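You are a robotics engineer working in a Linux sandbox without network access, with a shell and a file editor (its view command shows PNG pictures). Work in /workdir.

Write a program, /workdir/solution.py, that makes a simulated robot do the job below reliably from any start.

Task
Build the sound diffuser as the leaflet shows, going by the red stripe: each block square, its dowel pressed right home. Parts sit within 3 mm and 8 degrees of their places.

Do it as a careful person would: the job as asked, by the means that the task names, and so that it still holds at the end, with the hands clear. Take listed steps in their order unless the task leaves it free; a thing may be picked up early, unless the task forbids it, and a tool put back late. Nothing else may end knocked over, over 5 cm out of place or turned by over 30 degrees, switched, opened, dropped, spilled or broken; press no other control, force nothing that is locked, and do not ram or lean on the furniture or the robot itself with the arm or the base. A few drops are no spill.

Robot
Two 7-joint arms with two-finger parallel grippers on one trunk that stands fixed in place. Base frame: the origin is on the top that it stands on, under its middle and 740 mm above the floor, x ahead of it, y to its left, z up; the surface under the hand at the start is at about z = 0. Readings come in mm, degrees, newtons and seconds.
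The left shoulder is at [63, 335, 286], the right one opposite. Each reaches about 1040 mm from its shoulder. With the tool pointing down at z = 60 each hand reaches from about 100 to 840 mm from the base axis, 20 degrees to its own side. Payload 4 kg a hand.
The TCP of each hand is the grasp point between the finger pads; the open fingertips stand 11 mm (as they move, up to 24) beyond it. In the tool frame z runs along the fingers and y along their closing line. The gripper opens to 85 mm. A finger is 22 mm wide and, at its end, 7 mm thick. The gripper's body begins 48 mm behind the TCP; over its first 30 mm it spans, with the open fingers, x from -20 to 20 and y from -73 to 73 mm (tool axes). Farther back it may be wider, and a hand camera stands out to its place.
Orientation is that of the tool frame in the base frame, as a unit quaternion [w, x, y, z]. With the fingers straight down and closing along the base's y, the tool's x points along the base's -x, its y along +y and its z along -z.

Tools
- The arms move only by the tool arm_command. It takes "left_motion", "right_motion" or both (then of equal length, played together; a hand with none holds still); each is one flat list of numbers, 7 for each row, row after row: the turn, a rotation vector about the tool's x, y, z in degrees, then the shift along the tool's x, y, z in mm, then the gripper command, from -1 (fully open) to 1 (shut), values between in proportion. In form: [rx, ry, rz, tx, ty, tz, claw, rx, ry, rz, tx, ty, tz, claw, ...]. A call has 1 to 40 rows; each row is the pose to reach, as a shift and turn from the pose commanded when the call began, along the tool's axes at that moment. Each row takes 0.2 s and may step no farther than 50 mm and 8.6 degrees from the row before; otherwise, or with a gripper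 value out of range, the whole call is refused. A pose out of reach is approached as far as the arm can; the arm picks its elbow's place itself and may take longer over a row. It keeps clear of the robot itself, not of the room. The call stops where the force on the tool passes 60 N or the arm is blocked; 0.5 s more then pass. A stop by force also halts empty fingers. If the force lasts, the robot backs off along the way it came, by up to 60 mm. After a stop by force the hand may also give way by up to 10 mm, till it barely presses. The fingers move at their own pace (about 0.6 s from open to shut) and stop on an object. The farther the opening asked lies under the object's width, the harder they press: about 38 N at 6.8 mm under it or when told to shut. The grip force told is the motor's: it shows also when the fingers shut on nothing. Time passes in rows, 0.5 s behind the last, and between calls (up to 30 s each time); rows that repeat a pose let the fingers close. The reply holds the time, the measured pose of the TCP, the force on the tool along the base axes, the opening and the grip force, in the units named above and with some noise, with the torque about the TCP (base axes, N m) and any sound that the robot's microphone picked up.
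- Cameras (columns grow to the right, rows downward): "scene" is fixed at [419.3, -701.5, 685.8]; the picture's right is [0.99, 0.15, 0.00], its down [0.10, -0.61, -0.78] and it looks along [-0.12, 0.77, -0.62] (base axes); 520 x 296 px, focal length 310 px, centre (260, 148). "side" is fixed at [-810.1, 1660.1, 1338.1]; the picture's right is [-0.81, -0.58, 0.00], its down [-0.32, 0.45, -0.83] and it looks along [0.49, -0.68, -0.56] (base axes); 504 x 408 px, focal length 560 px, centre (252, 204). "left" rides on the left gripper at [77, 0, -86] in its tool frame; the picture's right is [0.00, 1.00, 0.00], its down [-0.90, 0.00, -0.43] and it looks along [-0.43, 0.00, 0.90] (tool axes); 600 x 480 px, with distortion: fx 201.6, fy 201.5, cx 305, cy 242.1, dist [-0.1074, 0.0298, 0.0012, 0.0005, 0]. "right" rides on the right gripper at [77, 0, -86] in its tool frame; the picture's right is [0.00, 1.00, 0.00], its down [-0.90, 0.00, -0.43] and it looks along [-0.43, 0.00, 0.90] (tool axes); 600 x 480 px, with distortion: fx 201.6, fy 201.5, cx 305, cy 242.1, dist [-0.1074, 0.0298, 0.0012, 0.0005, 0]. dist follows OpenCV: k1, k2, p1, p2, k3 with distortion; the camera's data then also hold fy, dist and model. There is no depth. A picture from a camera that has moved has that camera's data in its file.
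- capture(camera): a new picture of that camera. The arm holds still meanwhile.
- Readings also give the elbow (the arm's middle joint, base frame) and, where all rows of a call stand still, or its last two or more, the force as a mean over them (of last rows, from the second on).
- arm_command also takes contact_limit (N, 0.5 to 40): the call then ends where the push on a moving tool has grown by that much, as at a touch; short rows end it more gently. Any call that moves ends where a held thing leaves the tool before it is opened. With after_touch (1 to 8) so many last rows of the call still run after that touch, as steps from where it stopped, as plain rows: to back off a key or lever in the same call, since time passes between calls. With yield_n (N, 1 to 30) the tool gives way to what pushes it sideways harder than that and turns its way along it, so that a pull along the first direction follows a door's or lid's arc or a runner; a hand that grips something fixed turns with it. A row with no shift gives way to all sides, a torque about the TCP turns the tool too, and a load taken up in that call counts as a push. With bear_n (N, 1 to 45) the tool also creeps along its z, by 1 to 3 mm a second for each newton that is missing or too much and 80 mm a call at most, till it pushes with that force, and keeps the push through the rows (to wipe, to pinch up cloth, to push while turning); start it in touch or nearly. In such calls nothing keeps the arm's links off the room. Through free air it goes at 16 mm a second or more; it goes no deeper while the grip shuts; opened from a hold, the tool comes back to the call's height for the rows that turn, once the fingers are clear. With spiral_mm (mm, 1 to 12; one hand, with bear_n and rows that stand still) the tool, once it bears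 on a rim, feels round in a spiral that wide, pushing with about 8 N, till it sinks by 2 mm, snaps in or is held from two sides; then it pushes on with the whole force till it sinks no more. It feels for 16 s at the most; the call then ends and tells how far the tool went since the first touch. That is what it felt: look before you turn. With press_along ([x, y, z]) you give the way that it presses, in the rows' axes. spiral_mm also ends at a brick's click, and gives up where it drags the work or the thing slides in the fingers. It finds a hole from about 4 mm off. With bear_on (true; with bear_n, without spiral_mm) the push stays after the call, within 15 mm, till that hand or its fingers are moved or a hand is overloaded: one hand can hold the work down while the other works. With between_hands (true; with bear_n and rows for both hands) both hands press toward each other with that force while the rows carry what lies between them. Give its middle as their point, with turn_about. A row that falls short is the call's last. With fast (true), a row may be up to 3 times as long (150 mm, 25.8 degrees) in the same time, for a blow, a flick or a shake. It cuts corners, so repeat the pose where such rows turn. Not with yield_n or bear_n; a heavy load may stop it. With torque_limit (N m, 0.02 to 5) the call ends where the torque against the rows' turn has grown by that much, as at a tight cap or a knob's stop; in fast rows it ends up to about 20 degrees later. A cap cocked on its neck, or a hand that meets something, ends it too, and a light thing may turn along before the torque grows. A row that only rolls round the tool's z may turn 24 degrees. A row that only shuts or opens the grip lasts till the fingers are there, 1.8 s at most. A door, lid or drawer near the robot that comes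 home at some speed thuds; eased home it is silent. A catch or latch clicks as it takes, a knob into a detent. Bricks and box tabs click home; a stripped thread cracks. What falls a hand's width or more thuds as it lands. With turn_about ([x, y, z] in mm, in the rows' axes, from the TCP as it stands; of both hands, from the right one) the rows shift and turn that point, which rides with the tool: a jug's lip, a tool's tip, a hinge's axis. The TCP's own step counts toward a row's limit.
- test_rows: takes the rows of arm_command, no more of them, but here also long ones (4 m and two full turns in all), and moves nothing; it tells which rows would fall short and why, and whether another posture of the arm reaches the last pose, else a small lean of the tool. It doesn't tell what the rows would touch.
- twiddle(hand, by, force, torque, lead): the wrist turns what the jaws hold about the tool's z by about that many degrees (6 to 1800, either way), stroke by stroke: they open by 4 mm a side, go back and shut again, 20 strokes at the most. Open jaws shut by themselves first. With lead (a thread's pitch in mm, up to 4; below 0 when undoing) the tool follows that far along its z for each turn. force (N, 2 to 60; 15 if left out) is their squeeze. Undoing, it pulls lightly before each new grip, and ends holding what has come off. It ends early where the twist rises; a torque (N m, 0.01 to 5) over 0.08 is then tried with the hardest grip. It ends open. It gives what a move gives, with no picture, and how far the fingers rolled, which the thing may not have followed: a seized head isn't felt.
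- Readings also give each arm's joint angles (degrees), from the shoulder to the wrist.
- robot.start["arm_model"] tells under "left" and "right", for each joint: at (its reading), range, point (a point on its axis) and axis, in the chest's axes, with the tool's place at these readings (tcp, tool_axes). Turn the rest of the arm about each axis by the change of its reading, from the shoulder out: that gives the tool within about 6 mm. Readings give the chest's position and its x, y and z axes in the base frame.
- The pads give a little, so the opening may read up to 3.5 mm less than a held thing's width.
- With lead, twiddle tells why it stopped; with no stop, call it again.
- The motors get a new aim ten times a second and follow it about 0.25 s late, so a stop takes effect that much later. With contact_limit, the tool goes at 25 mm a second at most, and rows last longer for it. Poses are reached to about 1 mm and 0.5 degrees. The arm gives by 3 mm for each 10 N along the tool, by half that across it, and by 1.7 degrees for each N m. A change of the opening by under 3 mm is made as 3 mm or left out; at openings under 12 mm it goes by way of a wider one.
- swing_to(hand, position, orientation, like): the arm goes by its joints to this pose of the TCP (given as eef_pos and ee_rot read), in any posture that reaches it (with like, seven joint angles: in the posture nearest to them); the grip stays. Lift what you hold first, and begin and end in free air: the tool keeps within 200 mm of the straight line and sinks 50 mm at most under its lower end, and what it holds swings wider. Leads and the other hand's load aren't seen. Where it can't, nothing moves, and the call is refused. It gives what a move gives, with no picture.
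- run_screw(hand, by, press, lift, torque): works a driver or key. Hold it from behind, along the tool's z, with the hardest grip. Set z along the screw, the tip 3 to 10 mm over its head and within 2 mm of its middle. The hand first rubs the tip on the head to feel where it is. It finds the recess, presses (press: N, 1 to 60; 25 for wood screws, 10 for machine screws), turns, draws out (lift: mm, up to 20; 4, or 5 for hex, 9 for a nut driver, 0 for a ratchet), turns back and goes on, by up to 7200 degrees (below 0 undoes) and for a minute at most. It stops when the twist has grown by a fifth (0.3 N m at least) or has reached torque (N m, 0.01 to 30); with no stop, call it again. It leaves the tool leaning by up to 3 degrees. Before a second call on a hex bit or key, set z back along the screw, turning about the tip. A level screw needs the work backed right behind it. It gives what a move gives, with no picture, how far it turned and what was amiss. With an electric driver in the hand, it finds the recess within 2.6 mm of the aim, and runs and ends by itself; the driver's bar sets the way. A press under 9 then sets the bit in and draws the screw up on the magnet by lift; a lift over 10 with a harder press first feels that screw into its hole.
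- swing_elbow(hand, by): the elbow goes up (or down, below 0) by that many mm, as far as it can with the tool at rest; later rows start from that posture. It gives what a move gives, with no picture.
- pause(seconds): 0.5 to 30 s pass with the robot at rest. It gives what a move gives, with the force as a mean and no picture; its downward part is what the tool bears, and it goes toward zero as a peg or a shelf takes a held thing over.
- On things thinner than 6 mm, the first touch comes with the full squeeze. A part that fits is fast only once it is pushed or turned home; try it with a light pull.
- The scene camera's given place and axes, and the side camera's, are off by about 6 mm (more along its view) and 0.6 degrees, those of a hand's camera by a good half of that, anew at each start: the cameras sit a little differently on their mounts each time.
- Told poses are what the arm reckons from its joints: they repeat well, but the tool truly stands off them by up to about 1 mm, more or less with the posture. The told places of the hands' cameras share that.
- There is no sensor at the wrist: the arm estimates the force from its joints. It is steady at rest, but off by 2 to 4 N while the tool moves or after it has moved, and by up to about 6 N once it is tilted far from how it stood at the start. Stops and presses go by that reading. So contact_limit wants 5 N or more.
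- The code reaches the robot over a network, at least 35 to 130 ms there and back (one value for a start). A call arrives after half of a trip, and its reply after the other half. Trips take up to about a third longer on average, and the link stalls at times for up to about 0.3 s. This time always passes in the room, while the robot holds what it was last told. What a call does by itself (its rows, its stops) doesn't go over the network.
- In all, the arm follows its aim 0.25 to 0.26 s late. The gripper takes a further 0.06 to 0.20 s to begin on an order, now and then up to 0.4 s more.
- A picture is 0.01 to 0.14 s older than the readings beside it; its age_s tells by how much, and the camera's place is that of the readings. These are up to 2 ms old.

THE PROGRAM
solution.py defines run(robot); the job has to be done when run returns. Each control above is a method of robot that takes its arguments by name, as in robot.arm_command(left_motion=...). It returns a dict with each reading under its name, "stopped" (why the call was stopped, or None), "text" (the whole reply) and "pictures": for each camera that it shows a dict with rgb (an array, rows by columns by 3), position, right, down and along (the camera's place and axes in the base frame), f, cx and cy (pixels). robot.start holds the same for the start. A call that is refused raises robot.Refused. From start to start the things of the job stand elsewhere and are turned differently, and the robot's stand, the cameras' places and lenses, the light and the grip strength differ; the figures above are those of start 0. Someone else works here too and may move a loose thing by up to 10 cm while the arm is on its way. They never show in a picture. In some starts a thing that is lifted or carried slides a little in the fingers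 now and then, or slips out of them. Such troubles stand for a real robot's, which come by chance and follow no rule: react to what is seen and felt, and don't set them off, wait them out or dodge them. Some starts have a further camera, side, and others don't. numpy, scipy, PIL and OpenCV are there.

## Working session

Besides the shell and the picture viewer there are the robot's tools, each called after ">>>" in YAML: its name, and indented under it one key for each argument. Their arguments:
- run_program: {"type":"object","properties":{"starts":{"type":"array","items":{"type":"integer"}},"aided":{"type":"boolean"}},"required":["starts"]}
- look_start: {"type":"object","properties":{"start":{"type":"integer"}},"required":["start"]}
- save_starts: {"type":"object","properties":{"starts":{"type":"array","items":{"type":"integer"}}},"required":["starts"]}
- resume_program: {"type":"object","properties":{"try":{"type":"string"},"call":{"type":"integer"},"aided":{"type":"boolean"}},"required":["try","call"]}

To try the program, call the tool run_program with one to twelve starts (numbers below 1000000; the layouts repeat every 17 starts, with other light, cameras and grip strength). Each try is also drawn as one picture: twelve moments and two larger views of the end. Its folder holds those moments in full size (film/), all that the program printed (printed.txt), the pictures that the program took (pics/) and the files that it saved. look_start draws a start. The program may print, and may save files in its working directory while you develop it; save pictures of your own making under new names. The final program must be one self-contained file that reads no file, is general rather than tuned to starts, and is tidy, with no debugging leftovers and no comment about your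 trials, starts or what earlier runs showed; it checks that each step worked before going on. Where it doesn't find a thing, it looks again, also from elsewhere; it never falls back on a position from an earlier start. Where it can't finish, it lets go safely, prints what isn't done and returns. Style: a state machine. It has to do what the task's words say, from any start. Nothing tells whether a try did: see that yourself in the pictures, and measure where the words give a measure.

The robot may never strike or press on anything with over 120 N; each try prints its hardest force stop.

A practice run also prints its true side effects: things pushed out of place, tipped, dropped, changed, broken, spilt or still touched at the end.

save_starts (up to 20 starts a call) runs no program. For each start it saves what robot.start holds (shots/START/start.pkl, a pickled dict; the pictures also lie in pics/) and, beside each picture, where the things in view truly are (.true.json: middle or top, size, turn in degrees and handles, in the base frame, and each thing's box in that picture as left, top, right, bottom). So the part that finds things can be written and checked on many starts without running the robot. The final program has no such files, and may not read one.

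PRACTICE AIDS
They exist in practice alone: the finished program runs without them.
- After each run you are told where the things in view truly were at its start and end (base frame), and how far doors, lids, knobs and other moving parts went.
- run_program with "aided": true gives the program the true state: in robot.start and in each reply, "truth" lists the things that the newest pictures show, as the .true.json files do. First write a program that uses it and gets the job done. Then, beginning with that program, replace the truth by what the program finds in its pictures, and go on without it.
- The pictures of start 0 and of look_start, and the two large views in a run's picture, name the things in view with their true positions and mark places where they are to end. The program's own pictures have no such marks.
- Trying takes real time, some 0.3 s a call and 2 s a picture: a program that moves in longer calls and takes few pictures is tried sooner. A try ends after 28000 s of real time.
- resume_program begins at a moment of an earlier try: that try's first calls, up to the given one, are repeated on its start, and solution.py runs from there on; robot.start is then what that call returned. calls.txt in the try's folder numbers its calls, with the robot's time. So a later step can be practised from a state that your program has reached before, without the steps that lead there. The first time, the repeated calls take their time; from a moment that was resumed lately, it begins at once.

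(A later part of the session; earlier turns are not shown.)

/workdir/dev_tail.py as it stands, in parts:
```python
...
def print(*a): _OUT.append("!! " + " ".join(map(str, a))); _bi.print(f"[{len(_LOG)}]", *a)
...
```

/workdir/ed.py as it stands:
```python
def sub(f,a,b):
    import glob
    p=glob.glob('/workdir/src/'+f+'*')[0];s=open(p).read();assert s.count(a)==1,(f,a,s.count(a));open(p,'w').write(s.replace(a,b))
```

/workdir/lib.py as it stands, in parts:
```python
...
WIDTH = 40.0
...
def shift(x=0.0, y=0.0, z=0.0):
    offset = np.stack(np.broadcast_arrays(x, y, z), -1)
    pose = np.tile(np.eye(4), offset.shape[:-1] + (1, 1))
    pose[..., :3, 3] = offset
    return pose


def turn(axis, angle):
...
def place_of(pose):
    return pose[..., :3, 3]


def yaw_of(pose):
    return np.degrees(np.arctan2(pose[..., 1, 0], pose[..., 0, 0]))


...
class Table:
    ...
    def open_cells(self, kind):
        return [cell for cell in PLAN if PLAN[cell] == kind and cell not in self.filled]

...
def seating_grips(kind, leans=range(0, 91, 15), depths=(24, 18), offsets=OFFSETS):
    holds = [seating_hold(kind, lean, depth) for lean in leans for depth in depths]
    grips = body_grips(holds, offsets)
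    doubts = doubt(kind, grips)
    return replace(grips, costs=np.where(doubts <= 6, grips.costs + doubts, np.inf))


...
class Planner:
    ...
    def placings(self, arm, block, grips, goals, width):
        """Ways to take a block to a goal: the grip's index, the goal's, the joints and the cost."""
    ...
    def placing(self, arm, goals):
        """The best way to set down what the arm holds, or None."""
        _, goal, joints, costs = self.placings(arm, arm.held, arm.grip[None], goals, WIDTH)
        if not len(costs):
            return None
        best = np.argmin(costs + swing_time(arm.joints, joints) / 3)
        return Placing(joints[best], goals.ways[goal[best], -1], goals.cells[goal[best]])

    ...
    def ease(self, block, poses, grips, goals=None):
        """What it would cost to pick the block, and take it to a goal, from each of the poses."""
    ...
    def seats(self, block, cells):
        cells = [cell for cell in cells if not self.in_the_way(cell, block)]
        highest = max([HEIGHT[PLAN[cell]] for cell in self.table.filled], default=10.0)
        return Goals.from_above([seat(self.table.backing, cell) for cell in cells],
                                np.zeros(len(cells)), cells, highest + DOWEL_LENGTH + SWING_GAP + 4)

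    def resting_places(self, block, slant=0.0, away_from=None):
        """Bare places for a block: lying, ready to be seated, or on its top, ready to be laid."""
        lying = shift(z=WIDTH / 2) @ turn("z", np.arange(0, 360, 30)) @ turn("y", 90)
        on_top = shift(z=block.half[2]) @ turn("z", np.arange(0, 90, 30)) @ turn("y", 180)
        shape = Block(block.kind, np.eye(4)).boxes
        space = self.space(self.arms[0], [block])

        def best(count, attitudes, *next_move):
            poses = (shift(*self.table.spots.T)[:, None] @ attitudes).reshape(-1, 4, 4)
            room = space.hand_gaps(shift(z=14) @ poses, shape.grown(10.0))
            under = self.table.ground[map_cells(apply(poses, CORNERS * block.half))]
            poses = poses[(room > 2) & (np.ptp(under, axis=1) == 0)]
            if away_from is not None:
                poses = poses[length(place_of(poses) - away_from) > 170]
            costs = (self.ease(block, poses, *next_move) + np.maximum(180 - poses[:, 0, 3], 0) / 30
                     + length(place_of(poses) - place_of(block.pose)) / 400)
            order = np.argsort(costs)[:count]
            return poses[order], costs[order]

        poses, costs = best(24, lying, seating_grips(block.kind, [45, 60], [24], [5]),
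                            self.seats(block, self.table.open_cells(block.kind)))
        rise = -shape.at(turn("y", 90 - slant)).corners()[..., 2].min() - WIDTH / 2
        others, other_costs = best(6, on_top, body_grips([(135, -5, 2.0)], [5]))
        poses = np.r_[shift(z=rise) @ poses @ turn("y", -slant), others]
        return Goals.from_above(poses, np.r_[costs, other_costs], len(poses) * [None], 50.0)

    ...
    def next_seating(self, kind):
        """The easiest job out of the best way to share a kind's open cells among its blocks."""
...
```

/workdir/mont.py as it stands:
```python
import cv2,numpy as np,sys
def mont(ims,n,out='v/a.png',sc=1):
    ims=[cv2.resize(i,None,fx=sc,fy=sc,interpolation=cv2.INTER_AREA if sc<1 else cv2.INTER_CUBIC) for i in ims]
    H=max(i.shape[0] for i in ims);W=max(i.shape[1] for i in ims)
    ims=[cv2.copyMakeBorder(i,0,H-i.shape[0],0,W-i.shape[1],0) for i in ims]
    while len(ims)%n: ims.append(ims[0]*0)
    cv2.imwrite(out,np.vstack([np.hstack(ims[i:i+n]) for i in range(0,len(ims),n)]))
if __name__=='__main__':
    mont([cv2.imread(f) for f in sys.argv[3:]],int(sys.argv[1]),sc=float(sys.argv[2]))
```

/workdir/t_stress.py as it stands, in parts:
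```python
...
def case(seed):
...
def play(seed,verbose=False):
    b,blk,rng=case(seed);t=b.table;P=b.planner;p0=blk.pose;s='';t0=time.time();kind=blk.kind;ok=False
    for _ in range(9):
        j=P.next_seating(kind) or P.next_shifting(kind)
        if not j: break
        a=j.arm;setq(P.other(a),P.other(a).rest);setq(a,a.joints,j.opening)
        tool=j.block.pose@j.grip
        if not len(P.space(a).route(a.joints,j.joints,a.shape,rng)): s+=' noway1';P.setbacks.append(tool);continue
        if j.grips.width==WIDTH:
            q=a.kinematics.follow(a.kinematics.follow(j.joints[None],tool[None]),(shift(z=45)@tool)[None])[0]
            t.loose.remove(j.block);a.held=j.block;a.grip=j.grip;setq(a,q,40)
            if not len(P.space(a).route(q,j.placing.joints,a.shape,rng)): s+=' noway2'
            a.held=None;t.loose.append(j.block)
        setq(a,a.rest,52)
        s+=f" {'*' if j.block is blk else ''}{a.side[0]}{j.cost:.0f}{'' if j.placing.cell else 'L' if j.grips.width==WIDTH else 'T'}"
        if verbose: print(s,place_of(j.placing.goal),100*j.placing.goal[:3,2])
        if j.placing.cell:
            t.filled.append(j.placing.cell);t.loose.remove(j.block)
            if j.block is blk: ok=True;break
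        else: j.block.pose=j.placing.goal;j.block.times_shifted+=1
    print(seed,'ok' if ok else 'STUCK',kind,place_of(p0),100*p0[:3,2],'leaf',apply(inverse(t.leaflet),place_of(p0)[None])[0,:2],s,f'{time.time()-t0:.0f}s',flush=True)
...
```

```bash
cd /workdir && sed -i 's/for _ in range(9):/for _ in range(16):/' t_stress.py && timeout 280 python3 t_stress.py '[200,203,233,251,296]' > s1.txt &
cd /workdir && sleep 3 && mkdir -p alt && cp dev.py mont.py t_stress.py alt/ && sed 's/poses, costs = best(24, lying,/poses, costs = best(24 + 96 * bool(block.times_shifted), lying,/' lib.py > alt/lib.py && timeout 280 python3 alt/t_stress.py '[200,203,233,251,296]' > s2.txt; wait; cat s1.txt s2.txt | sed -E 's/\[[^]]*\]//g'
```

```text
200 STUCK short   leaf   l5 r10 *r23L *r17L *l18L l12L r11L l7L l9L r13L r10L l11L l12L l11L r10L r9L 41s
203 STUCK short   leaf   *l22L *r21L *r20L r7L r10L r9L r7L l10L *r20L r8L l9L *r22L *r23L r7L r7L r7L 35s
233 ok short   leaf   r7 *r24L *l21L *l20L r8L r10L r10L r5L l6L r7L r6L *l20L *r8 27s
251 STUCK short   leaf   r10 *l22L *l21L *l23L l12L r11L l7L l9L r13L r10L l11L r7L r10L r9L r6L r6L 29s
296 STUCK short   leaf   l4 r10 *l21L *r21L *r20L l7L r8L r9L l8L r8L l9L r9L r6L r6L l8L l8L 32s
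200 STUCK short   leaf   l5 r10 *r23L *r17L *l18L l12L r11L l7L l9L r13L r10L l11L l12L l11L r10L r9L 51s
203 STUCK short   leaf   *l22L *r21L *r20L r7L r10L r9L r7L l10L *r20L r8L l9L *r22L *r23L r7L r7L r7L 39s
233 ok short   leaf   r7 *r24L *l21L *l20L r8L r10L r10L r5L l6L r7L r6L *l20L *r8 32s
251 STUCK short   leaf   r10 *l22L *l21L *l23L l12L r11L l7L l9L r13L r10L l11L r7L r10L r9L r6L r6L 35s
296 STUCK short   leaf   l4 r10 *l21L *r21L *r20L l7L r8L r9L l8L r8L l9L r9L r6L r6L l8L l8L 39s
```

```bash
cd /workdir && rm -rf alt && cat > t_hard.py <<'E'
from t_stress import *
for seed in (200,203,251,296):
    b,blk,rng=case(seed);t=b.table;P=b.planner
    while (j:=P.next_seating('short')): t.filled.append(j.placing.cell);t.loose.remove(j.block)
    cells=t.open_cells('short');G=P.seats(blk,cells);print(seed,'layout',sorted(runs)[seed%len(runs)],cells,place_of(t.backing),round(yaw_of(t.backing)),place_of(G.ways[0,-1]))
    for lean in (15,30,45,60,75):
        s=''
        for depth in (24,18):
            for off in (0,5,10):
                g=seating_grips('short',[lean],[depth],[off]);ok=np.isfinite(g.costs)
                s+=f" d{depth}o{off}:"+'/'.join(f"{P.placings(a,blk,g.poses[ok],G,WIDTH)[3].min(initial=99):.0f}" for a in b.arms)
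        print('  ',lean,s)
    R=P.resting_places(blk);print('   costs',R.costs[::4][[0,5,23,24]])
    lying=shift(z=20)@turn('z',np.arange(0,360,30))@turn('y',90);poses=(shift(*t.spots.T)[:,None]@lying).reshape(-1,4,4)
    print('   ease',{l:np.sort(P.ease(blk,poses,seating_grips('short',[l],[24,18],[0,5,10]),G))[[0,10]].round().tolist() for l in (15,30,45,60)})
E
python3 t_hard.py
```

```text
200 layout 13 [(0, 0)] [302.  42.  20.] -64 [237.  81.  35.]
   15  d24o0:1/1 d24o5:1/1 d24o10:1/1 d18o0:0/0 d18o5:1/0 d18o10:1/0
   30  d24o0:1/1 d24o5:1/1 d24o10:1/1 d18o0:0/0 d18o5:0/0 d18o10:0/0
   45  d24o0:99/99 d24o5:99/99 d24o10:99/99 d18o0:2/2 d18o5:99/99 d18o10:99/99
   60  d24o0:99/99 d24o5:99/99 d24o10:99/99 d18o0:99/99 d18o5:99/99 d18o10:99/99
   75  d24o0:99/99 d24o5:99/99 d24o10:99/99 d18o0:99/99 d18o5:99/99 d18o10:99/99
   costs [16. 16. 17. 17.]
   ease {15: [5.0, 30.0], 30: [5.0, 6.0], 45: [7.0, 7.0], 60: [15.0, 15.0]}
203 layout 16 [(0, 0)] [253. -90.  20.] -14 [ 182. -115.   35.]
   15  d24o0:1/1 d24o5:1/2 d24o10:1/5 d18o0:0/0 d18o5:0/1 d18o10:0/4
   30  d24o0:1/2 d24o5:2/4 d24o10:3/5 d18o0:0/0 d18o5:1/2 d18o10:2/4
   45  d24o0:99/99 d24o5:99/99 d24o10:99/99 d18o0:2/2 d18o5:99/99 d18o10:99/99
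   60  d24o0:99/99 d24o5:99/99 d24o10:99/99 d18o0:99/99 d18o5:99/99 d18o10:99/99
   75  d24o0:99/99 d24o5:99/99 d24o10:99/99 d18o0:99/99 d18o5:99/99 d18o10:99/99
   costs [15. 16. 16. 17.]
   ease {15: [7.0, 30.0], 30: [5.0, 6.0], 45: [7.0, 7.0], 60: [15.0, 15.0]}
251 layout 13 [(0, 0)] [303.  44.  20.] -64 [237.  83.  35.]
   15  d24o0:1/1 d24o5:1/1 d24o10:1/1 d18o0:0/0 d18o5:1/0 d18o10:1/0
   30  d24o0:1/1 d24o5:1/1 d24o10:1/1 d18o0:0/0 d18o5:0/0 d18o10:0/0
   45  d24o0:99/99 d24o5:99/99 d24o10:99/99 d18o0:2/2 d18o5:99/99 d18o10:99/99
   60  d24o0:99/99 d24o5:99/99 d24o10:99/99 d18o0:99/99 d18o5:99/99 d18o10:99/99
   75  d24o0:99/99 d24o5:99/99 d24o10:99/99 d18o0:99/99 d18o5:99/99 d18o10:99/99
   costs [15. 16. 17. 17.]
   ease {15: [5.0, 30.0], 30: [5.0, 6.0], 45: [7.0, 7.0], 60: [15.0, 15.0]}
296 layout 7 [(1, 1)] [ 274. -134.   20.] -92 [ 275. -113.   35.]
   15  d24o0:1/1 d24o5:1/1 d24o10:1/1 d18o0:0/0 d18o5:0/0 d18o10:0/0
   30  d24o0:1/1 d24o5:1/1 d24o10:1/1 d18o0:0/0 d18o5:0/0 d18o10:0/0
   45  d24o0:3/3 d24o5:99/99 d24o10:99/99 d18o0:1/1 d18o5:1/1 d18o10:3/3
   60  d24o0:99/99 d24o5:99/99 d24o10:99/99 d18o0:99/99 d18o5:99/99 d18o10:99/99
   75  d24o0:99/99 d24o5:99/99 d24o10:99/99 d18o0:99/99 d18o5:99/99 d18o10:99/99
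   costs [15. 16. 16. 17.]
   ease {15: [5.0, 30.0], 30: [4.0, 5.0], 45: [6.0, 6.0], 60: [15.0, 15.0]}
```

```bash
cd /workdir && ls && ls src && cat src/i_plan.py
```

```text
collect_tail.py
data.py
dev.py
dev_tail.py
e1.py
ed.py
final_018.py
gal.py
gvar.pkl
layouts.pkl
lib.py
lib0.py
lib1.py
lift.pkl
m1.py
m115.pkl
m2.py
m3.py
m4.py
mk.sh
mkfinal.sh
mkprobe.sh
mlib.py
mont.py
pa.txt
pb.txt
pics
probe_base.py
probe_head.py
provoke.py
raw.py
runs
s1.txt
s2.txt
samples.pkl
shots
solution.py
src
src_018
src_bak
st_a.txt
start0
summ.py
t.py
t1.py
t9.py
t9b.py
t_115.py
t_115b.py
t_bias.py
t_cal.py
t_col.py
t_dow.py
t_end.py
t_fix.py
t_fix2.py
t_fix3.py
t_fix4.py
t_fix5.py
t_gall.py
t_gerr.py
t_grip.py
t_ground.py
t_gset.py
t_gvar.py
t_gvar2.py
t_hard.py
t_job.py
t_lift.py
t_mount.py
t_mount2.py
t_mount3.py
t_nc.py
t_plan.py
t_ref.py
t_route.py
t_seat.py
t_stress.py
t_surv.py
t_sw.py
t_tables.py
t_tilt.py
t_tilt2.py
t_unused.py
t_v.py
t_v2.py
t_v3.py
t_vis.py
t_x.py
tables.pkl
tables2.pkl
tr.sh
v
a_head.py
b_geometry.py
c_arm.py
d_view.py
e_things.py
f_table.py
g_space.py
h_motion.py
i_plan.py
j_builder.py
# ---------------------------------------------------------------------------------- grips

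QUARTER_TURNS = turn("z", np.arange(0, 360, 90))
PAD_MIDDLE = 12.0  # behind the fingertip
OFFSETS = (0, 5, 10, 15, 20)


@dataclass
class Grips:
    """Poses of the tool in a block's frame, and the width that the fingers close on."""
    poses: np.ndarray
    costs: np.ndarray
    width: float = WIDTH


def body_grips(holds, offsets):
    """Grips across a block for each (lean from its axis, height of the pads' middle, cost).

    The offsets move the pads toward the hand, which keeps them off what the block lies on.
    """
    poses, costs = [], []
    for lean, height, cost in holds:
        for side, offset in itertools.product((1, -1), offsets) if lean % 180 else [(1, 0)]:
            poses.append(shift(side * offset, 0, height) @ turn("y", side * lean) @ DOWN
                         @ shift(z=PAD_MIDDLE - fingertip(WIDTH)))
            costs.append(cost + (offset / 9) ** 2)
    return Grips((QUARTER_TURNS[:, None] @ np.array(poses)).reshape(-1, 4, 4), np.tile(costs, 4))


def seating_hold(kind, lean, depth):
    """The fingers reach only so deep, as a block's neighbours are at least 30 mm lower."""
    sine, cosine = np.sin(np.radians(lean)), np.cos(np.radians(lean))
    return (lean, HEIGHT[kind] / 2 - depth + FINGER_HALF_WIDTH * sine + PAD_MIDDLE * cosine,
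            (24 - depth) / 4 + 0.6 * (lean / 30) ** 2)


def doubt(kind, grips):
    """How badly the block's tilt shows in each grip: the camera has to see one of its sides."""
    aside = length(place_of(grips.poses @ NOMINAL_MOUNT)[:, :2])
    return HEIGHT[kind] / 300 * np.maximum(60 - aside, 0)


def seating_grips(kind, leans=range(0, 91, 15), depths=(24, 18), offsets=OFFSETS):
    holds = [seating_hold(kind, lean, depth) for lean in leans for depth in depths]
    grips = body_grips(holds, offsets)
    doubts = doubt(kind, grips)
    return replace(grips, costs=np.where(doubts <= 6, grips.costs + doubts, np.inf))


def shifting_grips(kind, offsets=OFFSETS):
    heights = (HEIGHT[kind] / 2 - 10) * np.linspace(-1, 1, 3 if HEIGHT[kind] < 90 else 5)
    grips = body_grips([(lean, height, abs(height) / 30 + abs(lean - 90) / 60)
                        for lean in range(0, 181, 15) for height in heights], offsets)
    return replace(grips, costs=grips.costs + doubt(kind, grips) / 6)


def dowel_grips(kind):
    width = 2 * DOWEL_RADIUS
    tip = fingertip(width)
    poses = [turn("z", roll) @ shift(side * (lean - 135) / 7, 0, -HEIGHT[kind] / 2 - 2.5)
             @ turn("y", side * lean) @ DOWN @ shift(-side * FINGER_HALF_WIDTH, 0, -tip)
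             for roll in range(0, 360, 15) for lean in range(90, 151, 15) for side in (1, -1)]
    return Grips(np.array(poses), np.zeros(len(poses)), width)


def lean_cost(tools):
    lean = np.degrees(np.arccos(np.clip(-tools[..., 2, 2], -1, 1)))
    return np.where(lean < 80, 1.2 * (lean / 45) ** 2, np.inf)


# ---------------------------------------------------------------------------------- planning

STAND_OFF, LIFT, TUG_LENGTH = 70.0, 35.0, 45.0
APPROACH_PLAY, RELEASE_PLAY = np.array([22.0, 10.0]), 12.0  # openings beyond the gripped width
WAY_LEFT = np.array([1, 0.7, 0.4, 0.15, 0])  # the points at which a straight way is checked


@dataclass
class Goals:
    """Straight ways by which a block may reach a goal, and for each the cell, if it is a seat."""
    ways: np.ndarray
    costs: np.ndarray
    cells: list

    @classmethod
    def from_above(cls, poses, costs, cells, height):
        poses = (np.reshape(poses, (-1, 1, 4, 4)) @ QUARTER_TURNS).reshape(-1, 1, 4, 4)
        return cls(shift(z=height * WAY_LEFT) @ poses, np.repeat(costs, 4),
                   [cell for cell in cells for _ in QUARTER_TURNS])


@dataclass
class Placing:
    joints: np.ndarray  # where the straight way begins
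    goal: np.ndarray
    cell: tuple


@dataclass
class Job:
    """One block's move, and the grips and goals from which it was chosen."""
    arm: Arm
    block: Block
    grips: Grips
    goals: Goals
    cost: float
    grip: np.ndarray
    opening: float
    joints: np.ndarray  # at the stand-off
    placing: Placing


def cheapest(jobs):
    return min(filter(None, jobs), key=lambda job: job.cost, default=None)


class Planner:
    def __init__(self, table, arms):
        self.table, self.arms = table, arms
        self.setbacks = []  # poses of the tool at which something went wrong
        self.awkward = []  # poses from which a block had to be shifted

    def other(self, arm):
        return self.arms[arm is self.arms[0]]

    def space(self, arm, without=(), other_at_rest=True):
        other = self.other(arm)
        other_arm = other.boxes(other.rest if other_at_rest else other.joints)
        return Space(arm.kinematics, self.table.boxes(without) + other_arm, self.table.ground)

    def setback_cost(self, tools):
        return sum(3.0 * ((length(place_of(tools) - place_of(pose)) < 25)
                          & ((tools[:, :3, :3] * pose[:3, :3]).sum((1, 2)) > 2.95))
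                   for pose in self.setbacks)

    def picks(self, arm, block, tools, costs, width):
        """Ways to grip at these poses: the pose's index, the joints, the cost and the opening."""
        space, around, shut = self.space(arm), self.space(arm, [block]), hand_shape(width)
        costs = costs + lean_cost(tools) + self.setback_cost(tools)
        usable = np.flatnonzero(np.isfinite(costs))
        approach = tools[usable, None] @ shift(z=-STAND_OFF * WAY_LEFT)
        lift = shift(z=LIFT * np.array([0, 0.5, 1])) @ tools[usable, None]
        by_play = np.array([gap_cost(space.least_gaps(approach, hand_shape(width + play)))
                            for play in APPROACH_PLAY])
        costs = costs[usable] + by_play.min(0)
        clear = np.isfinite(costs)
        costs[clear] += gap_cost(around.least_gaps(lift[clear], shut)) / 2
        ways = np.concatenate([approach[:, [0, -1]], lift[:, -1:]], 1)
        way, joints, costs = space.postures(ways, costs, shut)
        return usable[way], joints, costs, width + APPROACH_PLAY[by_play.argmin(0)[way]]

    def placings(self, arm, block, grips, goals, width):
        """Ways to take a block to a goal: the grip's index, the goal's, the joints and the cost."""
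        space, shut = self.space(arm, [block]), hand_shape(width)
        ways = (goals.ways @ grips[:, None, None]).reshape((-1,) + goals.ways.shape[1:])
        costs = (np.tile(goals.costs, len(grips)) + lean_cost(ways[:, -1]) / 4
                 + self.setback_cost(ways[:, -1]))
        usable = np.flatnonzero(np.isfinite(costs))
        gaps = np.minimum(space.least_gaps(ways[usable], hand_shape(width + RELEASE_PLAY)),
                          space.hand_gaps(ways[usable, -1], shut))
        way, joints, costs = space.postures(ways[usable, ::2], costs[usable] + gap_cost(gaps), shut)
        return *np.divmod(usable[way], max(len(goals.cells), 1)), joints, costs

    def placing(self, arm, goals):
        """The best way to set down what the arm holds, or None."""
        _, goal, joints, costs = self.placings(arm, arm.held, arm.grip[None], goals, WIDTH)
        if not len(costs):
            return None
        best = np.argmin(costs + swing_time(arm.joints, joints) / 3)
        return Placing(joints[best], goals.ways[goal[best], -1], goals.cells[goal[best]])

    def job(self, arm, block, grips, goals):
        """The best way for an arm to pick a block and bring it to one of the goals, or None."""
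        if not goals.cells or self.lying_on(block):
            return None
        grip, joints, costs, openings = self.picks(arm, block, block.pose @ grips.poses,
                                                   grips.costs, grips.width)
        travel, other = swing_time(arm.joints, joints), self.other(arm)
        costs += (travel + swing_time(other.joints, other.rest)) / 8 + np.minimum(travel, 1.0)
        ranked = np.array(list(dict.fromkeys(grip[np.argsort(costs)])))
        best = None
        for batch in (ranked[i:i + 12] for i in range(0, len(ranked), 12)):
            if best and best.cost < costs[grip == batch[0]].min() + goals.costs.min() + 1:
                break
            held, goal, ends, end_costs = self.placings(arm, block, grips.poses[batch], goals,
                                                        grips.width)
            totals = costs[:, None] + end_costs + swing_time(joints[:, None], ends) / 5
            totals[grip[:, None] != batch[held]] = np.inf
            if totals.size:
                i, j = np.unravel_index(totals.argmin(), totals.shape)
                placing = Placing(ends[j], goals.ways[goal[j], -1], goals.cells[goal[j]])
                best = cheapest([best, Job(arm, block, grips, goals, totals[i, j],
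                                           grips.poses[grip[i]], openings[i], joints[i], placing)])
        return best

    def best_job(self, block, grips, goals):
        return cheapest(self.job(arm, block, grips, goals) for arm in self.arms)

    def loose_near(self, boxes, gap, apart_from):
        """The loose blocks that come closer than the gap to any of the boxes."""
        return [block for block in self.table.loose
                if block is not apart_from and block.boxes.gap_to(boxes) < gap]

    def lying_on(self, block):
        raised = block.body.grown(-4.0).at(shift(z=20))
        return [other for other in self.loose_near(raised, 0.0, block)
                if other.pose[2, 3] > block.pose[2, 3] + 10]

    def in_the_way(self, cell, block):
        """The loose blocks that lie where this one would go down into a cell."""
        side = WIDTH / 2
        shaft = Boxes.spanning((-side, side, -side, side, 0, 200)).at(shift(*HOLES[cell]))
        return self.loose_near(shaft.at(self.table.backing), 3.0, block)

    def ease(self, block, poses, grips, goals=None):
        """What it would cost to pick the block, and take it to a goal, from each of the poses."""
        others = [other for other in self.table.loose if other is not block]
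        later = Planner(replace(self.table, loose=others), self.arms)
        tools = (poses[:, None] @ grips.poses).reshape(-1, 4, 4)
        ease = np.full(len(poses), 30.0)
        for arm in self.arms:
            onward = np.full(len(grips.poses), 12.0)
            if goals and goals.cells:
                grip, _, _, costs = self.placings(arm, block, grips.poses, goals, grips.width)
                np.minimum.at(onward, grip, costs)
            costs = np.tile(grips.costs + onward, len(poses))
            tool, _, costs, _ = later.picks(arm, block, tools, costs, grips.width)
            np.minimum.at(ease, tool // len(grips.poses), costs)
        return ease + sum(8.0 * (length(place_of(poses) - place_of(pose)) < 25)
                          * (poses[:, :3, 2] @ pose[:3, 2] > 0.95) for pose in self.awkward)

    def seats(self, block, cells):
        cells = [cell for cell in cells if not self.in_the_way(cell, block)]
        highest = max([HEIGHT[PLAN[cell]] for cell in self.table.filled], default=10.0)
        return Goals.from_above([seat(self.table.backing, cell) for cell in cells],
                                np.zeros(len(cells)), cells, highest + DOWEL_LENGTH + SWING_GAP + 4)

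    def resting_places(self, block, slant=0.0, away_from=None):
        """Bare places for a block: lying, ready to be seated, or on its top, ready to be laid."""
        lying = shift(z=WIDTH / 2) @ turn("z", np.arange(0, 360, 30)) @ turn("y", 90)
        on_top = shift(z=block.half[2]) @ turn("z", np.arange(0, 90, 30)) @ turn("y", 180)
        shape = Block(block.kind, np.eye(4)).boxes
        space = self.space(self.arms[0], [block])

        def best(count, attitudes, *next_move):
            poses = (shift(*self.table.spots.T)[:, None] @ attitudes).reshape(-1, 4, 4)
            room = space.hand_gaps(shift(z=14) @ poses, shape.grown(10.0))
            under = self.table.ground[map_cells(apply(poses, CORNERS * block.half))]
            poses = poses[(room > 2) & (np.ptp(under, axis=1) == 0)]
            if away_from is not None:
                poses = poses[length(place_of(poses) - away_from) > 170]
            costs = (self.ease(block, poses, *next_move) + np.maximum(180 - poses[:, 0, 3], 0) / 30
                     + length(place_of(poses) - place_of(block.pose)) / 400)
            order = np.argsort(costs)[:count]
            return poses[order], costs[order]

        poses, costs = best(24, lying, seating_grips(block.kind, [45, 60], [24], [5]),
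                            self.seats(block, self.table.open_cells(block.kind)))
        rise = -shape.at(turn("y", 90 - slant)).corners()[..., 2].min() - WIDTH / 2
        others, other_costs = best(6, on_top, body_grips([(135, -5, 2.0)], [5]))
        poses = np.r_[shift(z=rise) @ poses @ turn("y", -slant), others]
        return Goals.from_above(poses, np.r_[costs, other_costs], len(poses) * [None], 50.0)

    def tugs(self, block):
        """Ways along the table by which a block can be drawn out of a tight corner."""
        directions = turn("z", np.arange(0, 360, 15))[:, :3, 0]
        slides = TUG_LENGTH * directions[:, None] * (1 - WAY_LEFT)[:, None]
        ways = shift(*np.moveaxis(slides, -1, 0)) @ block.pose
        core = Block(block.kind, np.eye(4)).body.grown(-5.0)
        gaps = self.space(self.arms[0], [block]).hand_gaps(ways, core)
        ways = ways[gaps.min(1) > np.minimum(gaps[:, 0], 4.0) - 1]
        to_spots = length(place_of(ways[:, -1:]) - self.table.spots).min(1, initial=500)
        costs = self.ease(block, ways[:, -1], shifting_grips(block.kind, [0, 10])) + to_spots / 100
        best = np.argsort(costs)[:4]
        return Goals(ways[best], costs[best], len(best) * [None])

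    def next_seating(self, kind):
        """The easiest job out of the best way to share a kind's open cells among its blocks."""
        blocks, cells = self.table.loose_of(kind), self.table.open_cells(kind)
        grips = seating_grips(kind)
        jobs = {(block, cell): self.best_job(block, grips, self.seats(block, [cell]))
                for block in blocks for cell in cells}
        shares = [[jobs[pair] for pair in zip(blocks, order) if jobs[pair]]
                  for order in itertools.permutations(cells)]
        best = min(shares, key=lambda share: (-len(share), sum(job.cost for job in share)))
        return cheapest(best)

    def next_shifting(self, kind):
        """A job that moves a block elsewhere, for when none of the kind can be seated yet."""
        blocks, cells = self.table.loose_of(kind), self.table.open_cells(kind)
        shifts = [(other, place_of(self.table.backing)) for cell in cells
                  for other in self.in_the_way(cell, None)]
        shifts += [(other, place_of(block.pose)) for block in blocks
                   for other in self.lying_on(block)]
        shifts += [(block, None) for block in blocks]
        crowded = blocks + seated_blocks(self.table.backing, cells)
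        shifts += [(other, place_of(block.pose)) for gap in (20, 70, 160) for block in crowded
                   for other in self.loose_near(block.body, gap, block)]
        for block, away_from in sorted(shifts, key=lambda shifted: shifted[0].times_shifted // 3):
            self.awkward.append(block.pose)
            places = self.resting_places(block, away_from=away_from)
            job = (self.best_job(block, shifting_grips(block.kind), places)
                   or self.best_job(block, dowel_grips(block.kind), self.tugs(block)))
            if job:
                return job
        return None

    def reach(self, arm, ways, costs, shape, without=()):
        """The cheapest of some straight ways of the tool: its cost, its index and the joints."""
        space = self.space(arm, without)
        costs = costs + gap_cost(space.least_gaps(ways, shape)) + self.setback_cost(ways[:, -1])
        way, joints, costs = space.postures(ways, costs, shape)
        costs = costs + swing_time(arm.joints, joints) / 4
        return min(zip(costs, way, joints), key=lambda each: each[0], default=(np.inf, None, None))

    def way_out(self, arm):
        """The pose in free air to which the tool can draw straight up or, if empty, back."""
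        space, steps = self.space(arm, other_at_rest=False), np.arange(0.0, 160.0, 12.0)
        up, back = shift(z=steps) @ arm.pose, arm.pose @ shift(z=-steps)
        ways = np.array([up] if arm.held else [up, back])
        gaps = space.hand_gaps(ways, arm.shape)
        strains = space.strains(np.tile(arm.joints, (len(ways), 1)), ways, arm.shape)
        faults = np.cumsum((gaps < min(gaps[0, 0], TIGHT_GAP) - 1) | np.isinf(strains), 1)
        merit = np.minimum(gaps, SWING_GAP + 2) - steps / 25 - 50 * faults - 500 * (steps < LIFT)
        return ways.reshape(-1, 4, 4)[merit.argmax()]
```

```bash
cd /workdir && cat mk.sh mkfinal.sh ed.py t_stress.py && wc -l src/*
```

```text
#!/bin/bash
cd /workdir
cat src/[a-z]_*.py dev_tail.py > solution.py
[ -n "$1" ] && echo "$1" >> solution.py
(cat src/[a-z]_*.py; echo 'def note(*a): print("     ",*[f"{x:.2f}" if isinstance(x,(float,np.floating)) else x for x in a]) if VERBOSE else None'; echo 'VERBOSE=[]'; echo 'np.set_printoptions(precision=1, suppress=True, linewidth=250)') > lib.py
python3 -c "import solution"
#!/bin/bash
cd /workdir
./mk.sh
cat src/[a-z]_*.py | grep -v 'note(' > solution.py
python3 -c "import solution"
def sub(f,a,b):
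    import glob
    p=glob.glob('/workdir/src/'+f+'*')[0];s=open(p).read();assert s.count(a)==1,(f,a,s.count(a));open(p,'w').write(s.replace(a,b))
# one due block at a random pose: can the planner get it seated?
from dev import *
np.set_printoptions(precision=0,suppress=True,linewidth=200)
runs={int(d.split('start')[1])%17:os.path.basename(d) for d in sorted(glob.glob('runs/01[2357]_*'))}
def setq(a,q,o=None):
    a.link.readings[a.side+'_joint angles']=q
    if o: a.link.readings[a.side+'_opening']=o
def case(seed):
    rng=np.random.default_rng(seed);R=Run(runs[sorted(runs)[seed%len(runs)]])
    n=rng.choice([n for n,k in R.snap.items() if k['state']=='approach']);b,_=R.builder(n);t=b.table;blk=b.block
    for a in b.arms: setq(a,a.rest,85)
    bases=MAST+b.arms[0].kinematics.column+b.arms[1].kinematics.column
    while True:
        y=t.backing[1,3]+rng.uniform(-480,480)
        att=shift(z=20)@turn('z',rng.uniform(0,360))@turn('y',90) if rng.random()>(.3 if blk.kind=='short' else .05) else shift(z=blk.half[2])@turn('z',rng.uniform(0,360))@turn('y',180)
        p=shift(rng.uniform(20,600),y,0)@att
        g=t.ground[map_cells(apply(p,CORNERS*blk.half))]
        if np.ptp(g)>0 or abs(y)>640: continue
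        blk.pose=shift(z=g[0])@p
        if apply(inverse(t.leaflet),place_of(p)[None])[0,1]>0 and abs(apply(inverse(t.leaflet),place_of(p)[None])[0,0])<210: continue
        if blk.boxes.gap_to(t.boxes([blk])+bases)>1: break
    return b,blk,rng
def play(seed,verbose=False):
    b,blk,rng=case(seed);t=b.table;P=b.planner;p0=blk.pose;s='';t0=time.time();kind=blk.kind;ok=False
    for _ in range(16):
        j=P.next_seating(kind) or P.next_shifting(kind)
        if not j: break
        a=j.arm;setq(P.other(a),P.other(a).rest);setq(a,a.joints,j.opening)
        tool=j.block.pose@j.grip
        if not len(P.space(a).route(a.joints,j.joints,a.shape,rng)): s+=' noway1';P.setbacks.append(tool);continue
        if j.grips.width==WIDTH:
            q=a.kinematics.follow(a.kinematics.follow(j.joints[None],tool[None]),(shift(z=45)@tool)[None])[0]
            t.loose.remove(j.block);a.held=j.block;a.grip=j.grip;setq(a,q,40)
            if not len(P.space(a).route(q,j.placing.joints,a.shape,rng)): s+=' noway2'
            a.held=None;t.loose.append(j.block)
        setq(a,a.rest,52)
        s+=f" {'*' if j.block is blk else ''}{a.side[0]}{j.cost:.0f}{'' if j.placing.cell else 'L' if j.grips.width==WIDTH else 'T'}"
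        if verbose: print(s,place_of(j.placing.goal),100*j.placing.goal[:3,2])
        if j.placing.cell:
            t.filled.append(j.placing.cell);t.loose.remove(j.block)
            if j.block is blk: ok=True;break
        else: j.block.pose=j.placing.goal;j.block.times_shifted+=1
    print(seed,'ok' if ok else 'STUCK',kind,place_of(p0),100*p0[:3,2],'leaf',apply(inverse(t.leaflet),place_of(p0)[None])[0,:2],s,f'{time.time()-t0:.0f}s',flush=True)
if __name__=='__main__':
    for seed in eval(sys.argv[1]): play(seed,len(sys.argv)>2)
    59 src/a_head.py
   141 src/b_geometry.py
   132 src/c_arm.py
   317 src/d_view.py
   425 src/e_things.py
   180 src/f_table.py
   130 src/g_space.py
   157 src/h_motion.py
   327 src/i_plan.py
   428 src/j_builder.py
  2296 total
```

```bash
cd /workdir && nproc && python3 - <<'E'
from ed import sub
sub('i','seating_grips(block.kind, [45, 60], [24], [5])','seating_grips(block.kind, [30, 45, 60], [24], [5])')
E
./mk.sh && (for s in 200 203 233 251 296; do timeout 550 python3 t_stress.py "[$s]" & done; wait)
```

```text
2
233 ok short [106.  42.  15.] [  -0.    0. -100.] leaf [ -88. -365.]  r7 *l17L *r8 7s
203 ok short [ 204. -239.   15.] [   0.    0. -100.] leaf [ 160. -257.]  *r15L *r10 8s
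296 ok short [ 429. -144.   15.] [  -0.   -0. -100.] leaf [-17. -37.]  l4 r10 *l21L *l14L *l7 16s
251 STUCK short [370. 416.  15.] [  -0.    0. -100.] leaf [-455.  -46.]  r10 *l22L *l21L *l23L l12L r11L l7L l9L r13L r10L l11L r7L r10L r9L r6L r6L 39s
200 STUCK short [55. 91. 20.] [-70.  71.   0.] leaf [-167. -394.]  l5 r10 *r23L *r17L *l18L l12L r11L l7L l9L r13L r10L l11L l12L l11L r10L r9L 44s
```

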